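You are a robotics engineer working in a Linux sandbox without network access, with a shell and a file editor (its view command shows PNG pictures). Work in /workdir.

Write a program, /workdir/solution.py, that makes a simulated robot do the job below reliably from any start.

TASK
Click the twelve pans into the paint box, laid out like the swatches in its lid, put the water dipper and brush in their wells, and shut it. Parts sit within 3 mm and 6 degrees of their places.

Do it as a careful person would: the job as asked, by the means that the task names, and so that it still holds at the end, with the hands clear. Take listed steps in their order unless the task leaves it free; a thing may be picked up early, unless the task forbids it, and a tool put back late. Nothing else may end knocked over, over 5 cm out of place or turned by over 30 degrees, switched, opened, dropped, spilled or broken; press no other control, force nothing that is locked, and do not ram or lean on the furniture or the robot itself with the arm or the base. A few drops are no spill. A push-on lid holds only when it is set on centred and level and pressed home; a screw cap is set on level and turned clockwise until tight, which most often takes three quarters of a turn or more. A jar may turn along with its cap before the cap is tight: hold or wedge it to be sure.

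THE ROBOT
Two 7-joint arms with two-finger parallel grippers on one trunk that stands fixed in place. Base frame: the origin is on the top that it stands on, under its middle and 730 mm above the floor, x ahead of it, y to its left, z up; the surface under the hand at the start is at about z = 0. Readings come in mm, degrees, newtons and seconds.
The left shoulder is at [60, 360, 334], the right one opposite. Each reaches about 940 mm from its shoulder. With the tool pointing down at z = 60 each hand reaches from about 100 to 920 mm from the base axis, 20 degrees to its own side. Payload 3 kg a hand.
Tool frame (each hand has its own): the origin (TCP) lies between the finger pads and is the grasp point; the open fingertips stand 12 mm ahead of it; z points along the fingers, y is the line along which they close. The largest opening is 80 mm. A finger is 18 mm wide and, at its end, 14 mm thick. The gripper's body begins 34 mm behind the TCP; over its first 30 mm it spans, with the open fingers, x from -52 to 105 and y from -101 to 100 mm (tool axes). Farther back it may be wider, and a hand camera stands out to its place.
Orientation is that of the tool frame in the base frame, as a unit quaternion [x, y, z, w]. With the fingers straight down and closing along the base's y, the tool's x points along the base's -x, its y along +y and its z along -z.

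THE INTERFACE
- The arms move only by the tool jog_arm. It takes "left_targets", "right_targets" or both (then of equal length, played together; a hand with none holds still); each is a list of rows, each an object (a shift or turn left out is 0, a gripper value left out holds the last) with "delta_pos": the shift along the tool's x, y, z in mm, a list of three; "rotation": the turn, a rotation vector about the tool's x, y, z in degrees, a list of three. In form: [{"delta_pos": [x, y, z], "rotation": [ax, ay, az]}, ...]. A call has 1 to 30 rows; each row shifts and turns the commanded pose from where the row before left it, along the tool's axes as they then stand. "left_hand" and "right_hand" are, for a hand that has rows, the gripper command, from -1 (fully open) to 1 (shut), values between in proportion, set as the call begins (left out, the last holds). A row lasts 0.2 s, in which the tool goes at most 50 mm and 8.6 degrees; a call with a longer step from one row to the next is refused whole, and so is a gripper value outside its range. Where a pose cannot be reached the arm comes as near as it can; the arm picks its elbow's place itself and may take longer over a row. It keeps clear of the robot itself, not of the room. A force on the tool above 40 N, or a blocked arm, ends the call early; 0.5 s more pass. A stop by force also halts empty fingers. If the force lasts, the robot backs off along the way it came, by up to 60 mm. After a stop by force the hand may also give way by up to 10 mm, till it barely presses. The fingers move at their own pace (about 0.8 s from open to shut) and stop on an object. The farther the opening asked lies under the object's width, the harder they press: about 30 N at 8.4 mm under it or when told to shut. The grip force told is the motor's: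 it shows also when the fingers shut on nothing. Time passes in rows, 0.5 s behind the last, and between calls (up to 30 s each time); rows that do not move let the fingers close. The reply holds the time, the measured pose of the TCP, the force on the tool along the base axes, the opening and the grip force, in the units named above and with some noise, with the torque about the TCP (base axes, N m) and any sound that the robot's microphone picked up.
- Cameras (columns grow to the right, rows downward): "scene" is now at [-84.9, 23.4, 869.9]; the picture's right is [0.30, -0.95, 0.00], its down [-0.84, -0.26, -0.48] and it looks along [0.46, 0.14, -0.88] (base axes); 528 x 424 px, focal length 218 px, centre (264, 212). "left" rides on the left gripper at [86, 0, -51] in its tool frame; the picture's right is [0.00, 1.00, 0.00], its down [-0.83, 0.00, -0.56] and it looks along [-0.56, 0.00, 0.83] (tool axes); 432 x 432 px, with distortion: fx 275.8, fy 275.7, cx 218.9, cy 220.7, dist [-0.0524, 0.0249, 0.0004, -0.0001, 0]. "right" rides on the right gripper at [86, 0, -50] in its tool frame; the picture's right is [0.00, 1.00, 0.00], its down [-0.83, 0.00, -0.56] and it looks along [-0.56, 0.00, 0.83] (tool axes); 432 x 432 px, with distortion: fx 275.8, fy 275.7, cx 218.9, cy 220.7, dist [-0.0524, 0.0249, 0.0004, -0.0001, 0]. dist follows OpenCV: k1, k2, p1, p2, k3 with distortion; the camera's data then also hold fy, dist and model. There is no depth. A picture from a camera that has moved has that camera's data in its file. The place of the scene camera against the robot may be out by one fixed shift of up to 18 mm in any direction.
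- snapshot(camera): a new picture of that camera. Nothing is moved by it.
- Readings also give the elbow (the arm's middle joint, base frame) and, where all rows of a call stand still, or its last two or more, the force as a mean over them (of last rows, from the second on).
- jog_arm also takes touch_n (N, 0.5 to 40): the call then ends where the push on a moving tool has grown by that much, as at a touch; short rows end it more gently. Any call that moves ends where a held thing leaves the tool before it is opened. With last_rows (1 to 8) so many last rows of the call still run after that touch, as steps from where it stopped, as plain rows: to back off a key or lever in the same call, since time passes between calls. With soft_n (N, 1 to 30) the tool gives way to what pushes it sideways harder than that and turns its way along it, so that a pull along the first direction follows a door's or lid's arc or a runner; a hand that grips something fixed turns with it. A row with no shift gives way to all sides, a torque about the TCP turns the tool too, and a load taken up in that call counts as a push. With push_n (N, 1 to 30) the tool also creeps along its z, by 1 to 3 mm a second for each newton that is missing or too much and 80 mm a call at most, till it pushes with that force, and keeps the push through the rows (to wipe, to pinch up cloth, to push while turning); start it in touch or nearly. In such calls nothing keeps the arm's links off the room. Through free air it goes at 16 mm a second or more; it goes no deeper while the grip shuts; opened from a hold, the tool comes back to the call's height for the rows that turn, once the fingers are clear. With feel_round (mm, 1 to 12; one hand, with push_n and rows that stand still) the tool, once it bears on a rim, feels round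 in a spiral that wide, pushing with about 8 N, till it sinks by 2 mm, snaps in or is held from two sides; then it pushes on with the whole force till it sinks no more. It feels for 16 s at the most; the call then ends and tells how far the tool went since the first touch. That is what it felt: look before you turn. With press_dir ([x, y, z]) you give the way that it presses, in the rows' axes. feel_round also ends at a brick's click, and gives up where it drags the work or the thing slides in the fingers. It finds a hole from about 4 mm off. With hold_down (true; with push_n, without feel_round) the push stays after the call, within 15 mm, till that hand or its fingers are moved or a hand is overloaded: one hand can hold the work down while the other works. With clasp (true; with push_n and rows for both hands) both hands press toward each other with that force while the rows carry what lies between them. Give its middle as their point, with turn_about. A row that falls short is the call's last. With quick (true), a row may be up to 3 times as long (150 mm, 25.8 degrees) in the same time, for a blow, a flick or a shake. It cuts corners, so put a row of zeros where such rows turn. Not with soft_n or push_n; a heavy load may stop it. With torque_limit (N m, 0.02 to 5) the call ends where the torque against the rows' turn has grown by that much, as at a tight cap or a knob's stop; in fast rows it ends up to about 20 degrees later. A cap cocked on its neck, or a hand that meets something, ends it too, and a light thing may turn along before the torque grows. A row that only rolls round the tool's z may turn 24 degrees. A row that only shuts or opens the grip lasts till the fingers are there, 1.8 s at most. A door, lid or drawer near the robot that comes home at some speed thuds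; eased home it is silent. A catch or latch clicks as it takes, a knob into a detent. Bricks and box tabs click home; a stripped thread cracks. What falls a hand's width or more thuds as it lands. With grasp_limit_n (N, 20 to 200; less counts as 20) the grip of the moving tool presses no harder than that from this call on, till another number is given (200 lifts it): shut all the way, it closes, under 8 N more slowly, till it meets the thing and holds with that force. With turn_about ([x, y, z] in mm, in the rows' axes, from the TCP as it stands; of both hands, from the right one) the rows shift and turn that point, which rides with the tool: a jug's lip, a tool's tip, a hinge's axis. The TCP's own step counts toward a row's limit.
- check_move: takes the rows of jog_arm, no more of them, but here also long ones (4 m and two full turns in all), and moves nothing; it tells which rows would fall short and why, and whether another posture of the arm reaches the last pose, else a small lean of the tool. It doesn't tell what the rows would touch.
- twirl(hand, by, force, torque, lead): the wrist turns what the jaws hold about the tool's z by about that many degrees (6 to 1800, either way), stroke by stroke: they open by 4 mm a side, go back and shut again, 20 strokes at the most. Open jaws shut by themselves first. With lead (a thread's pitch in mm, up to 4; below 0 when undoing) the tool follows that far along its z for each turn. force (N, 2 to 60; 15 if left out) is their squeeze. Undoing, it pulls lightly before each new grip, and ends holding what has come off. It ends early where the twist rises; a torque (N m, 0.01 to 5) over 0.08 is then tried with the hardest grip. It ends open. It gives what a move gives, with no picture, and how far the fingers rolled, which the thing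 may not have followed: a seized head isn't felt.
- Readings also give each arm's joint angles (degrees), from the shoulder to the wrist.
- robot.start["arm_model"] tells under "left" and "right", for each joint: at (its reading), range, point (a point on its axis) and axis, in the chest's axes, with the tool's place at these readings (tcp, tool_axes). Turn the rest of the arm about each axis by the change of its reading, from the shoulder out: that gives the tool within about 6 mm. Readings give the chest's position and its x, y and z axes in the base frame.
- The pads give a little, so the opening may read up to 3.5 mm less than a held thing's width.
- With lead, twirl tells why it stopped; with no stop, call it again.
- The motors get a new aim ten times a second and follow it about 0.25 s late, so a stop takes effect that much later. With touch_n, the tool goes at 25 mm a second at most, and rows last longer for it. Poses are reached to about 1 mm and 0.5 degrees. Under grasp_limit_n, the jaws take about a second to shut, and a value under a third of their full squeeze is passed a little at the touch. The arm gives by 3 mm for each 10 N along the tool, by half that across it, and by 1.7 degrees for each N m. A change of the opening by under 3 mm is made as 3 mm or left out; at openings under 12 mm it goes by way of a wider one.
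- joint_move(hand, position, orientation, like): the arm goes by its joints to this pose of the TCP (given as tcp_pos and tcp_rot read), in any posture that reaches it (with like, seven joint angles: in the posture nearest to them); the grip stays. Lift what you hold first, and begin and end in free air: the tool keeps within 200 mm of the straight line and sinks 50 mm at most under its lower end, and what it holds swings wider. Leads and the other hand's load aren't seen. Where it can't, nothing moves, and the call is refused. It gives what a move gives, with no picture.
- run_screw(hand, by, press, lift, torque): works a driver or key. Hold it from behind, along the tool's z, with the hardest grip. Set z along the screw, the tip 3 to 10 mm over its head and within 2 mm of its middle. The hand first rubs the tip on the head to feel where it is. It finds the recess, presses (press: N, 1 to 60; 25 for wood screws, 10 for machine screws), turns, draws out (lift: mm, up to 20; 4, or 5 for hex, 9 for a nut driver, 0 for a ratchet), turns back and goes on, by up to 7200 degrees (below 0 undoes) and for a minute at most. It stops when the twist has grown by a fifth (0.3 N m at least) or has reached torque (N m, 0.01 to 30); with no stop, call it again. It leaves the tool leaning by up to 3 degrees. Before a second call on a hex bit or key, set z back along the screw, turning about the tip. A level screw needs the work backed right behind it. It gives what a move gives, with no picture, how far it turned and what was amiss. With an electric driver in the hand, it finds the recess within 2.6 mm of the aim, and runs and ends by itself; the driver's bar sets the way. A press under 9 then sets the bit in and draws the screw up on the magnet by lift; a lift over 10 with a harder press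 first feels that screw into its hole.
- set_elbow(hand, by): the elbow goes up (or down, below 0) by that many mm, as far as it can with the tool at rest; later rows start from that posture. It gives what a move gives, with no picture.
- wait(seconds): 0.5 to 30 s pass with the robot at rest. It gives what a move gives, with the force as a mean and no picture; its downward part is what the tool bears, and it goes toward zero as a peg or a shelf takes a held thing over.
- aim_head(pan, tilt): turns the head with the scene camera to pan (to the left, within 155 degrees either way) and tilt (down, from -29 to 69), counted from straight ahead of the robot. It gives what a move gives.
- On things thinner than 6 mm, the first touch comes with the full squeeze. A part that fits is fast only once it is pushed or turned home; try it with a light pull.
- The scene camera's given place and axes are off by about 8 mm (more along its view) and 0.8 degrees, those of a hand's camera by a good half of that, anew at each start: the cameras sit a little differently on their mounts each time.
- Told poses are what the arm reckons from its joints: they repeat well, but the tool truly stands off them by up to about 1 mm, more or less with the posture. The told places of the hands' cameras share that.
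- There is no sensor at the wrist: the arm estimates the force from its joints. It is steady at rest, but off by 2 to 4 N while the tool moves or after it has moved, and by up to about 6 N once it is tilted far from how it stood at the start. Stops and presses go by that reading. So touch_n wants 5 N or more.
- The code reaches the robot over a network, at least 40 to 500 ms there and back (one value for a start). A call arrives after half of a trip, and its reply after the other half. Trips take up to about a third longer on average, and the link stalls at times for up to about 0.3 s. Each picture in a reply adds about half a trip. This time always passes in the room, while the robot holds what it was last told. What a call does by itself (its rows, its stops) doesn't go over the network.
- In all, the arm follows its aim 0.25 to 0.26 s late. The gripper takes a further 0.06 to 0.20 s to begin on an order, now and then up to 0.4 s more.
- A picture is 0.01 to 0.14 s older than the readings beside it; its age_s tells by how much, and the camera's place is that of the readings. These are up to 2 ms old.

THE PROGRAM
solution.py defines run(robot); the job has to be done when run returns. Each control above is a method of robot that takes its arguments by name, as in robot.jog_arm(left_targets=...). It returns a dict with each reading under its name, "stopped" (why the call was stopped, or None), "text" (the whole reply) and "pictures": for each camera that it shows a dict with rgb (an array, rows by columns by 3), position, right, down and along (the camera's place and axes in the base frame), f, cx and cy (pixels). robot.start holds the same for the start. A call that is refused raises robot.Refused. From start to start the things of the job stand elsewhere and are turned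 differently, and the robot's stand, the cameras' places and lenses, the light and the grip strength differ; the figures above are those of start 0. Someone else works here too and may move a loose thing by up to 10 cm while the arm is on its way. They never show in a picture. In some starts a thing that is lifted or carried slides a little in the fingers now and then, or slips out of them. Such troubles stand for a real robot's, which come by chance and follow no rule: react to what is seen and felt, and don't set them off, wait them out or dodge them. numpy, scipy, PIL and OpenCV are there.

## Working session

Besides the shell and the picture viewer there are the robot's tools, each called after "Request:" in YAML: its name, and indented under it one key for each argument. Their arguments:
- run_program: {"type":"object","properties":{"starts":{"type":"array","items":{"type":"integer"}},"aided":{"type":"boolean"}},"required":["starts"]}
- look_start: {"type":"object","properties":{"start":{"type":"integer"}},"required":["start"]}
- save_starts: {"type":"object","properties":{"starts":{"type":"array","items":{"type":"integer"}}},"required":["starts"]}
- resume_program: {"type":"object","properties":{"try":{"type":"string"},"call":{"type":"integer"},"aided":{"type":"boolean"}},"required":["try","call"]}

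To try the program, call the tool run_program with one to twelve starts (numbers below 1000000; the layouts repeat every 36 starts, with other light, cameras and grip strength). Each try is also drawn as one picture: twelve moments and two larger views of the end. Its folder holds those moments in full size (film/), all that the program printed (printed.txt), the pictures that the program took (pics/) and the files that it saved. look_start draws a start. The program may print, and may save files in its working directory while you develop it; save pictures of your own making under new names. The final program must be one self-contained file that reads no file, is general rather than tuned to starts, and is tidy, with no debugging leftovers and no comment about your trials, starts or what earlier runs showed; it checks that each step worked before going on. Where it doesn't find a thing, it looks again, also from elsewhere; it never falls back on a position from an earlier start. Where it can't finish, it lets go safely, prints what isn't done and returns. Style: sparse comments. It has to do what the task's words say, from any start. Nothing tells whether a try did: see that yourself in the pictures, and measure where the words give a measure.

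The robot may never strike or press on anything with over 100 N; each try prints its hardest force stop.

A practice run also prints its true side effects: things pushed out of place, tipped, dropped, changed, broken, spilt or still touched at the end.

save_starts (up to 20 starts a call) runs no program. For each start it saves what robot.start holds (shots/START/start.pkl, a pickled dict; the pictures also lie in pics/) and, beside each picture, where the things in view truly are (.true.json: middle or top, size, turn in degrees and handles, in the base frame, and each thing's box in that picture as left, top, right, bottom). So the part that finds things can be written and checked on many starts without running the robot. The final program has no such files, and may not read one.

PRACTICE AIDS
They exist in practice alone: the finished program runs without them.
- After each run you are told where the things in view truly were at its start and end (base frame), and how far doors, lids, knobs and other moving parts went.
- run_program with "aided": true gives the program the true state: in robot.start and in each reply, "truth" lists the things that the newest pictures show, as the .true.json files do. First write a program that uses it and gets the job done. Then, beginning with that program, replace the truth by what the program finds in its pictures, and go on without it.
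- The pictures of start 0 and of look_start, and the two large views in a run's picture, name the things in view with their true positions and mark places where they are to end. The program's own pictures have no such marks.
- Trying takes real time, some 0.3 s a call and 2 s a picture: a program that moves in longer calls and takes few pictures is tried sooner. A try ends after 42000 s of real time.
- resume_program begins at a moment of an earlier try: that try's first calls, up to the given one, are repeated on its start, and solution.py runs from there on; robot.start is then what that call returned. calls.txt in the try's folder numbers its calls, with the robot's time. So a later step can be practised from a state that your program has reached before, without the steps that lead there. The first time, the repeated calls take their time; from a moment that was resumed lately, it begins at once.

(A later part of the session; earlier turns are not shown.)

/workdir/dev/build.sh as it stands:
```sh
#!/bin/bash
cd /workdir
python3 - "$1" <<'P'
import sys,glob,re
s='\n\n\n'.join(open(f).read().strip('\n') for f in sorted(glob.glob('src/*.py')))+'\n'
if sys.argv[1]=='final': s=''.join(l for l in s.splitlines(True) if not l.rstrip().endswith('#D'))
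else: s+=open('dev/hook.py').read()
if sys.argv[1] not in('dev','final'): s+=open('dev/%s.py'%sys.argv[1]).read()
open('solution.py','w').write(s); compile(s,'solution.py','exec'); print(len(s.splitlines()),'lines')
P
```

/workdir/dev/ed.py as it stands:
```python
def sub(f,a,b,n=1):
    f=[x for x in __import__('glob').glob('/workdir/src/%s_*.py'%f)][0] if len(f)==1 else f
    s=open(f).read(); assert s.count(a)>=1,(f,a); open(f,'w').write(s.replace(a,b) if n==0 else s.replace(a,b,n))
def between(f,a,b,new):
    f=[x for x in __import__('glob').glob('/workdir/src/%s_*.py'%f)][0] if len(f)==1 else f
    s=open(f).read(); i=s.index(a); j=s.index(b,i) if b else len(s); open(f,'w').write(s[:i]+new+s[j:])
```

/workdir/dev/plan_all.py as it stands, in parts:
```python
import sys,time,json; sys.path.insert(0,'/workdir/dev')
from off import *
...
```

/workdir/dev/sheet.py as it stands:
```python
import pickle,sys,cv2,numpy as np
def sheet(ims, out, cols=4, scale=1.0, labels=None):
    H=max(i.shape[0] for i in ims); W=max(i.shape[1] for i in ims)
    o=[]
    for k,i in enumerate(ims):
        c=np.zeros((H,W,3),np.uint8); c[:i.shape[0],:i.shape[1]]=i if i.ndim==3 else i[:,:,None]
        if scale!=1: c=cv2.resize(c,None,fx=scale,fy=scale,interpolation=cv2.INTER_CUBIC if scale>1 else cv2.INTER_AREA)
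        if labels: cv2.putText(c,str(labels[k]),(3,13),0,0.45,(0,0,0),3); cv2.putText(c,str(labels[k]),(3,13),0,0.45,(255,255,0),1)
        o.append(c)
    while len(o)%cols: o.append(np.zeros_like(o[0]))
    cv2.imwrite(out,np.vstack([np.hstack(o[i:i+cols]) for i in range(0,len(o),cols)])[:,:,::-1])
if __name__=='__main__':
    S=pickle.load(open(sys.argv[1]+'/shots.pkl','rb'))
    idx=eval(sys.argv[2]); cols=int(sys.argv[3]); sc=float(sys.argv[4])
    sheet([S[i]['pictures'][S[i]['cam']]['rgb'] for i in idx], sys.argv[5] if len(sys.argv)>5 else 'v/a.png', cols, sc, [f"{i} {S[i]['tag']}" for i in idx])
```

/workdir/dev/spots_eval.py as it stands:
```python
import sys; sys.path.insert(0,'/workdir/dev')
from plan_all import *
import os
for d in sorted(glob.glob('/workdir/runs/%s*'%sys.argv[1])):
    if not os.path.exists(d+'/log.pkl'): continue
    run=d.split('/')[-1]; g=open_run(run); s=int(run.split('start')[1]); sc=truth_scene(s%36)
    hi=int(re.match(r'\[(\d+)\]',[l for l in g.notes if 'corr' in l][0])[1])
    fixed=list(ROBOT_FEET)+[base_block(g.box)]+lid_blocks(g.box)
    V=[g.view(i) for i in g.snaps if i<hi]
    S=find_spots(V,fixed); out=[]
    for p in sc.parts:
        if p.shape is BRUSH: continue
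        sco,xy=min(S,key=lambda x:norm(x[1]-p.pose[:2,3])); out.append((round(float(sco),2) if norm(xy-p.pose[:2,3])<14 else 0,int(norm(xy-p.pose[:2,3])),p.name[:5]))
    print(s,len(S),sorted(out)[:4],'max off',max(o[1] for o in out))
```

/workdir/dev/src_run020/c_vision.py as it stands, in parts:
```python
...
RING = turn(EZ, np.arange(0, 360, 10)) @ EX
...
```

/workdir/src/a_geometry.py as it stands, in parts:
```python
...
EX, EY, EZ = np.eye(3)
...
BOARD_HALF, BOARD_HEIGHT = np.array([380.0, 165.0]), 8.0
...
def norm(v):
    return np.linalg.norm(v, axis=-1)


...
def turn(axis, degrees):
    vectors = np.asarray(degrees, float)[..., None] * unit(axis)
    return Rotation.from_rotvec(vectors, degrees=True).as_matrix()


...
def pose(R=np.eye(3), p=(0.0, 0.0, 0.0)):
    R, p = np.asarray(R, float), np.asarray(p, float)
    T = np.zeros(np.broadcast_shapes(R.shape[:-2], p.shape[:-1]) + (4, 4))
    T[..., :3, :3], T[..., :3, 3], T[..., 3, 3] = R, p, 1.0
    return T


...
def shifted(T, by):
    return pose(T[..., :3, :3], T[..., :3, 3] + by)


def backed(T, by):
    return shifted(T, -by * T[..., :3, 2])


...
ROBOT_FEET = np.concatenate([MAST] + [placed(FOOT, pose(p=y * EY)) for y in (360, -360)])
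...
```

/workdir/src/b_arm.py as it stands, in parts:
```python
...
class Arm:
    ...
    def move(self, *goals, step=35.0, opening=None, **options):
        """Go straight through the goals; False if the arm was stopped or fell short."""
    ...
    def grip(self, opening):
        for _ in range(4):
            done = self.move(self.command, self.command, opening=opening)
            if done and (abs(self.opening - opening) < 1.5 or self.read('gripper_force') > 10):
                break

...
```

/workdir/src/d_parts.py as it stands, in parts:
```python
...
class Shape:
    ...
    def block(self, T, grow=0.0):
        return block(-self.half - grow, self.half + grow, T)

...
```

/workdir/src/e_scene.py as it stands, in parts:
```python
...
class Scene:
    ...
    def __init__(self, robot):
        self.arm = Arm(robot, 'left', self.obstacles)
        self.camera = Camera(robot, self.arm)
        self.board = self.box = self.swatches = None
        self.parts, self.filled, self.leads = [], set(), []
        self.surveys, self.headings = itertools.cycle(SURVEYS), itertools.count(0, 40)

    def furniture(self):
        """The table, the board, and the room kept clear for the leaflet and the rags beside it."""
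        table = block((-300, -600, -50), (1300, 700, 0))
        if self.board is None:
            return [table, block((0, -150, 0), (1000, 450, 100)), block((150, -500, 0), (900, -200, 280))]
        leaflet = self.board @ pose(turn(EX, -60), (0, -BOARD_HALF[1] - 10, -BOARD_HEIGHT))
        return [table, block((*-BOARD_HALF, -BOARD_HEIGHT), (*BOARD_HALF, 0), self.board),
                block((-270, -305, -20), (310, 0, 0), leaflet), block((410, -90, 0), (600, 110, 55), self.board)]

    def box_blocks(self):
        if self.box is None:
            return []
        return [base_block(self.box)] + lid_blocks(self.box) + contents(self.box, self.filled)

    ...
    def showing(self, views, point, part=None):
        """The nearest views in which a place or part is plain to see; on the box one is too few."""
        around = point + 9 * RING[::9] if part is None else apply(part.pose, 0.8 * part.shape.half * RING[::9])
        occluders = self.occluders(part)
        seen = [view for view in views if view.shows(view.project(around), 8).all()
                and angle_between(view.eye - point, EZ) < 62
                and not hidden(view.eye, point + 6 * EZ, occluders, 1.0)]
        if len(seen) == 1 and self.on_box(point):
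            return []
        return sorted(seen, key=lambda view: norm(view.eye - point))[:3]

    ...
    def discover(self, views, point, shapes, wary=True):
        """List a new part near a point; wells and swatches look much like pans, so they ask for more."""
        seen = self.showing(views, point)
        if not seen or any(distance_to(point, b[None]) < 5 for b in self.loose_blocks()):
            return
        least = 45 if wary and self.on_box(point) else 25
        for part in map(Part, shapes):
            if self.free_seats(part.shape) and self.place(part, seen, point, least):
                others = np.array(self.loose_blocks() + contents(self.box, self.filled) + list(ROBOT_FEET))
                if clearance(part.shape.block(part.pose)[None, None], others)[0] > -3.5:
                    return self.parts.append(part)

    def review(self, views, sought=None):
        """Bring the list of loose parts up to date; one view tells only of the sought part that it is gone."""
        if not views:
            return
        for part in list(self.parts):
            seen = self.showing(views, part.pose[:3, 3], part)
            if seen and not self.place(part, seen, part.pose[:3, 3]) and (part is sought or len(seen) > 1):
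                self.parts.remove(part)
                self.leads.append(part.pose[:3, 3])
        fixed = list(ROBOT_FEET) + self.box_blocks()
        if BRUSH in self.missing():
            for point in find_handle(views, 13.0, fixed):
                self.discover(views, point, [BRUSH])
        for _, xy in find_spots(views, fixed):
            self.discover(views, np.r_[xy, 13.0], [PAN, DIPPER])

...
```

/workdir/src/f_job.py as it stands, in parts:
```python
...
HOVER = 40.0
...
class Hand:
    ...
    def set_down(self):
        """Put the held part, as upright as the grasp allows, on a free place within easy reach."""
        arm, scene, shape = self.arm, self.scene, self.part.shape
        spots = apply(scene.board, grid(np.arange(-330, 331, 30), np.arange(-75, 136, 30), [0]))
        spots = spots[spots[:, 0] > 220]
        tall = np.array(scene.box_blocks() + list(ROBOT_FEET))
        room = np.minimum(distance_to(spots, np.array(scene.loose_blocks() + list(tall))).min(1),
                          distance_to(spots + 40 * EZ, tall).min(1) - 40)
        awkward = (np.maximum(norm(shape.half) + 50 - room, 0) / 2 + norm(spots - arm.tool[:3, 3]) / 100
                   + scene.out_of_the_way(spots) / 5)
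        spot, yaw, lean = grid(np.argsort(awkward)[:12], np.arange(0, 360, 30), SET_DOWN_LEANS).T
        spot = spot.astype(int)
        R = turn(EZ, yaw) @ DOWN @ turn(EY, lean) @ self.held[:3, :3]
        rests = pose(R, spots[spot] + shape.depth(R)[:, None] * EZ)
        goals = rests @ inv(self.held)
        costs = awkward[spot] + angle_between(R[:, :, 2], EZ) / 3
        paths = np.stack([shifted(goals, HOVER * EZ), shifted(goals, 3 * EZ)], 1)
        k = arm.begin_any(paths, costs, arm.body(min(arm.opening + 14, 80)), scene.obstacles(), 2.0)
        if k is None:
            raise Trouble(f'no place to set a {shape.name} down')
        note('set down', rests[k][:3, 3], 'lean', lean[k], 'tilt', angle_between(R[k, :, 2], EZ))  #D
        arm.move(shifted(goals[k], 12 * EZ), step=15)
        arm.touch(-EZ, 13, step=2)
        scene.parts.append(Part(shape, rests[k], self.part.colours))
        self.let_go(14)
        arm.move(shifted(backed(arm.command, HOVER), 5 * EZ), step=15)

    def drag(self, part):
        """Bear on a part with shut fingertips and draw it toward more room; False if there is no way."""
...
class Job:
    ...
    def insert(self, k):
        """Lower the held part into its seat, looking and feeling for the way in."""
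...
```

```bash
cd /workdir && cat > /tmp/e1.py <<'EOF'
import sys; sys.path.insert(0,'/workdir/dev')
from ed import *
between('e', "    def furniture(self):", "    def box_blocks(self):", '''    def props(self):
        """The room kept clear for the leaflet and the rags beside the board."""
        leaflet = self.board @ pose(turn(EX, -60), (0, -BOARD_HALF[1] - 10, -BOARD_HEIGHT))
        return [block((-270, -305, -20), (310, 0, 0), leaflet), block((410, -90, 0), (600, 110, 55), self.board)]

    def furniture(self):
        table = block((-300, -600, -50), (1300, 700, 0))
        if self.board is None:
            return [table, block((0, -150, 0), (1000, 450, 100)), block((150, -500, 0), (900, -200, 280))]
        return [table, block((*-BOARD_HALF, -BOARD_HEIGHT), (*BOARD_HALF, 0), self.board)] + self.props()

''')
sub('e', "fixed = list(ROBOT_FEET) + self.box_blocks()\n", "fixed = list(ROBOT_FEET) + self.props() + self.box_blocks()\n")
sub('e', "0.8 * part.shape.half * RING[::9]", "part.shape.half * RING[::9]")
sub('e', "self.parts, self.filled, self.leads = [], set(), []", "self.parts, self.vanished, self.leads, self.filled = [], [], [], set()")
sub('e', "                    return self.parts.append(part)\n", '''                    return self.enlist(part)

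    def enlist(self, part):
        """A part that turns up where one was missed will be looked at from another side."""
        for old in self.vanished:
            if old.shape is part.shape and norm(old.pose[:3, 3] - part.pose[:3, 3]) < 8:
                part.failures = old.failures + 1
        self.parts.append(part)
''')
sub('e', "                self.parts.remove(part)\n                self.leads", "                self.parts.remove(part)\n                self.vanished.append(part)\n                self.leads")
sub('f', "        arm.move(shifted(backed(arm.command, HOVER), 5 * EZ), step=15)\n", "        arm.move(shifted(backed(arm.command, HOVER), 5 * EZ), step=15)\n        arm.grip(80)\n")
EOF
python3 /tmp/e1.py && dev/build.sh dev && cat dev/plan_all.py | head -60; ls runs | tail -12; ls runs/024*/log.pkl
```

```text
2004 lines
import sys,time,json; sys.path.insert(0,'/workdir/dev')
from off import *
def truth_scene(s):
    st=pickle.load(open(f'/workdir/shots/{s}/start.pkl','rb')); tr={}
    for f in glob.glob(f'/workdir/shots/{s}/**/*.true.json',recursive=True):
        j=json.load(open(f))
        for t in (j if isinstance(j,list) else j.get('things',j.get('truth'))): tr[t['name']]=t
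    sc=Scene(FakeRobot(st)); b=tr['paint box']
    def bad(c): return sum(((np.abs(np.array(t['centre'][:2])-c)<BOARD_HALF).all())!=(t['foot_top_z'][0]>4) for n,t in tr.items() if ('pan' in n or 'dip' in n or 'brush' in n) and t['tilt']<3)+abs(c[0]-b['centre'][0])/1000
    sc.board=pose(p=(*min(grid((450,500,550),(10,60)),key=bad),8))
    sc.box=pose(turn(EX,-b['tilt'])@turn(EZ,b['yaw']),np.array(b['centre'])+7*EZ)
    for n,t in tr.items():
        sh=PAN if 'pan' in n else DIPPER if 'dipper' in n else BRUSH if 'brush' in n else None
        if sh:
            p=Part(sh); R=turn(EZ,t['yaw']); p.name=n; p.tilt=t['tilt']
            if t['tilt']>80: R=R@turn(EY,90)
            elif t['tilt']>3: R=turn(EX,-t['tilt'])@R
            p.pose=pose(R,(*t['centre'][:2],t['foot_top_z'][0]+sh.depth(R))); sc.parts.append(p)
    return sc
if __name__=='__main__':
  for s in range(36):
    sc=truth_scene(s); arm=sc.arm; out=[]; t0=time.time(); n=len(sc.parts)
    for p in sorted(sc.parts,key=lambda p:((PAN,DIPPER,BRUSH).index(p.shape),norm(p.pose[:3,3]-sc.box[:3,3]))):
        G,O,C,D=grasp_options(p); sizes,so=np.unique(O,return_inverse=True); B=np.array([hand_blocks(x) for x in sizes])[so]; goals=p.pose@G
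        r=next(arm.choices(np.stack([backed(goals,HOVER),goals],1),C,B,sc.obstacles(p),1.0),None)
        if r is None and Hand(sc,Arm(sc.arm.robot,'right',sc.obstacles)).can_reach(p): out.append('RIGHT '+p.name[:6])
        elif r is None: out.append('NONE %s %s t%d'%(p.name[:6],p.pose[:2,3],p.tilt))
        elif not D[r[0]]: out.append('f' if C[r[0]]<39 else '%s %s t%d c%.0f l%.0f'%(p.name[:6],p.pose[:2,3],p.tilt,C[r[0]]-30,angle_between(goals[r[0]][:3,2],-EZ)))
        sc.parts.remove(p)
    ways=grid((-45, 45, -75, 75), (0, 180), (30, 20), (0, -15, 15, -30, 30)); paths=np.array([lid_sweep(sc.box,*w) for w in ways])
    L=[ways[i].astype(int).tolist() for i,q in arm.choices(paths,np.abs(ways) @ (0.1, 0, -0.3, 0.1),hand_blocks(46),np.array(sc.furniture()+[base_block(sc.box)]),2.0)]
    print(s,n,'%.1fs'%(time.time()-t0),'lid',len(L),L[:1],'|'.join(out))
023_start56
023_start71
024_start61
024_start62
024_start63
024_start65
024_start66
024_start67
024_start68
024_start69
024_start70
024_start92
runs/024_start61/log.pkl
runs/024_start62/log.pkl
runs/024_start63/log.pkl
runs/024_start65/log.pkl
runs/024_start66/log.pkl
runs/024_start67/log.pkl
runs/024_start68/log.pkl
runs/024_start69/log.pkl
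runs/024_start70/log.pkl
runs/024_start92/log.pkl
```

```bash
cd /workdir && cat dev/off.py | head -60; grep -h corr runs/024_start92/notes.txt
```

```text
"""offline: load the sources and rebuild views from a log"""
import pickle,sys,re,glob,numpy as np
sys.path.insert(0,'/workdir/dev')
from sheet import sheet
np.set_printoptions(suppress=True,precision=2,linewidth=170)
for _f in sorted(glob.glob('/workdir/src/*.py')):
    exec(compile(open(_f).read(),_f,'exec'),globals())
class FakeRobot:
    def __init__(s,start): s.start=start
class Log:
    def __init__(s,run,corr=None):
        s.L=pickle.load(open(f'/workdir/runs/{run}/log.pkl','rb'))
        s.robot=FakeRobot(s.L[0][2]); s.arm=Arm(s.robot,'left',None); s.cam=Camera(s.robot,s.arm)
        s.snaps=[i for i,l in enumerate(s.L) if l[0]=='snapshot']
        for i in s.snaps:
            s.arm.reading=s.reading(i); s.cam.mounts.append(inv(s.arm.tool)@told_pose(s.L[i][2]['pictures']['left']))
        if corr is not None: s.cam.correction=twist(np.array(corr))
    def reading(s,i):
        while not(isinstance(s.L[i][2],dict) and 'left_tcp_pos' in s.L[i][2]): i-=1
        return s.L[i][2]
    def view(s,i):
        v=View(s.L[i][2]['pictures']['left'],s.cam,s.reading(i)['left_opening'],None); v.i=i; v.raw=s.L[i][2]['pictures']['left']['rgb']; return v
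    def truth(s,upto):
        tr={}
        for l in s.L[:upto+1]:
            if isinstance(l[2],dict):
                for t in l[2].get('truth',[]): tr[t['name']]=t
        return tr
CORR={'009_start15':[2.81,1.39,4.27,0.21,0.12,0.22],'009_start0':[-4.24,1.83,-1.68,-0.43,-0.66,-0.07]}
BOX={'009_start15':[559.84,208.13,19.62,-2.63,0.94,36.49],'009_start0':[441.73,217.22,19.13,-2.56,0.74,39.55]}
def draw(v,shape,T,size=160,mm=50,lines=True):
    c=v.project(T[:3,3]); z=v.focal[0]/v.local(T[:3,3])[2]; k=size/(mm*z)
    M=np.array([[k,0,size/2-k*c[0]],[0,k,size/2-k*c[1]]])
    im=cv2.warpAffine(v.raw,M,(size,size),flags=cv2.INTER_CUBIC)
    if lines:
        P,_,_,w=shape.edges(T,v.eye)
        for p,wi,kd in zip(v.project(P),w,shape.kinds):
            if wi>0: cv2.circle(im,tuple(np.round((M@np.r_[p,1])*16).astype(int)),14,(0,255,255) if kd==PAINT else (255,0,255),-1,cv2.LINE_AA,4)
    return im
def note(*a): print(*['%.2f'%x if isinstance(x,(float,np.floating)) else x for x in a])
def open_run(run):
    notes=open(f'/workdir/runs/{run}/notes.txt').read().split('\n')
    m=[re.search(r'box \[(.*?)\] corr \[(.*?)\].*board \[(.*?)\]',l) for l in notes]; m=[x for x in m if x][0]
    g=Log(run,np.array(m[2].split(),float)); g.box=twist(np.array(m[1].split(),float)); g.board=twist(np.array(m[3].split(),float)); g.notes=notes
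    return g
[49] box [ 550.14  100.18   21.86    0.17   -0.14 -179.96] corr [-1.93  4.34 -2.91  0.3   0.1   0.11] [0.96 0.96 0.96 0.95 0.96 0.96] board [550.  10.   8.   0.   0.   0.]
```

```bash
cd /workdir && sed -i 's/    fixed=list(ROBOT_FEET)+\[base_block(g.box)\]+lid_blocks(g.box)/    sc.board=g.board; fixed=list(ROBOT_FEET)+(sc.props() if len(sys.argv)<3 else [])+[base_block(g.box)]+lid_blocks(g.box)/' dev/spots_eval.py && python3 dev/spots_eval.py 024 && echo && python3 dev/spots_eval.py 024 noprops
```

```text
61 45 [(0.44, 5, 'black'), (0.55, 1, 'gray '), (0.63, 2, 'yello'), (0.67, 1, 'orang')] max off 5
62 29 [(0.57, 1, 'gray '), (0.6, 2, 'water'), (0.62, 1, 'black'), (0.64, 2, 'orang')] max off 3
63 38 [(0.57, 1, 'orang'), (0.62, 2, 'teal '), (0.63, 2, 'water'), (0.64, 0, 'black')] max off 2
65 41 [(0.55, 7, 'water'), (0.62, 1, 'teal '), (0.63, 1, 'orang'), (0.64, 2, 'red p')] max off 7
66 35 [(0.62, 2, 'gray '), (0.63, 3, 'black'), (0.64, 2, 'orang'), (0.65, 3, 'yello')] max off 3
67 44 [(0.33, 5, 'beige'), (0.54, 5, 'black'), (0.62, 1, 'orang'), (0.63, 1, 'yello')] max off 5
68 46 [(0.39, 10, 'water'), (0.67, 1, 'gray '), (0.67, 2, 'green'), (0.68, 1, 'beige')] max off 10
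69 47 [(0.55, 4, 'black'), (0.62, 2, 'orang'), (0.63, 1, 'yello'), (0.63, 2, 'blue ')] max off 6
70 47 [(0.48, 3, 'black'), (0.54, 4, 'gray '), (0.59, 2, 'orang'), (0.6, 1, 'teal ')] max off 5
92 47 [(0.32, 7, 'beige'), (0.48, 1, 'black'), (0.64, 1, 'orang'), (0.65, 0, 'brown')] max off 7

61 43 [(0.44, 5, 'black'), (0.55, 1, 'gray '), (0.63, 2, 'yello'), (0.67, 1, 'orang')] max off 5
62 33 [(0.57, 1, 'gray '), (0.6, 2, 'water'), (0.62, 1, 'black'), (0.64, 2, 'orang')] max off 3
63 45 [(0.57, 1, 'orang'), (0.62, 2, 'teal '), (0.63, 2, 'water'), (0.64, 0, 'black')] max off 2
65 47 [(0.55, 7, 'water'), (0.62, 1, 'teal '), (0.63, 1, 'orang'), (0.64, 2, 'red p')] max off 7
66 37 [(0.62, 2, 'gray '), (0.63, 3, 'black'), (0.64, 2, 'orang'), (0.65, 3, 'yello')] max off 3
67 40 [(0.33, 5, 'beige'), (0.54, 5, 'black'), (0.62, 1, 'orang'), (0.63, 1, 'yello')] max off 5
68 42 [(0.39, 10, 'water'), (0.67, 1, 'gray '), (0.67, 2, 'green'), (0.68, 1, 'beige')] max off 10
69 47 [(0.55, 4, 'black'), (0.62, 2, 'orang'), (0.63, 1, 'yello'), (0.63, 2, 'blue ')] max off 6
70 56 [(0.48, 3, 'black'), (0.54, 4, 'gray '), (0.59, 2, 'orang'), (0.6, 1, 'teal ')] max off 5
92 48 [(0.32, 7, 'beige'), (0.48, 1, 'black'), (0.64, 1, 'orang'), (0.65, 0, 'brown')] max off 7
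```

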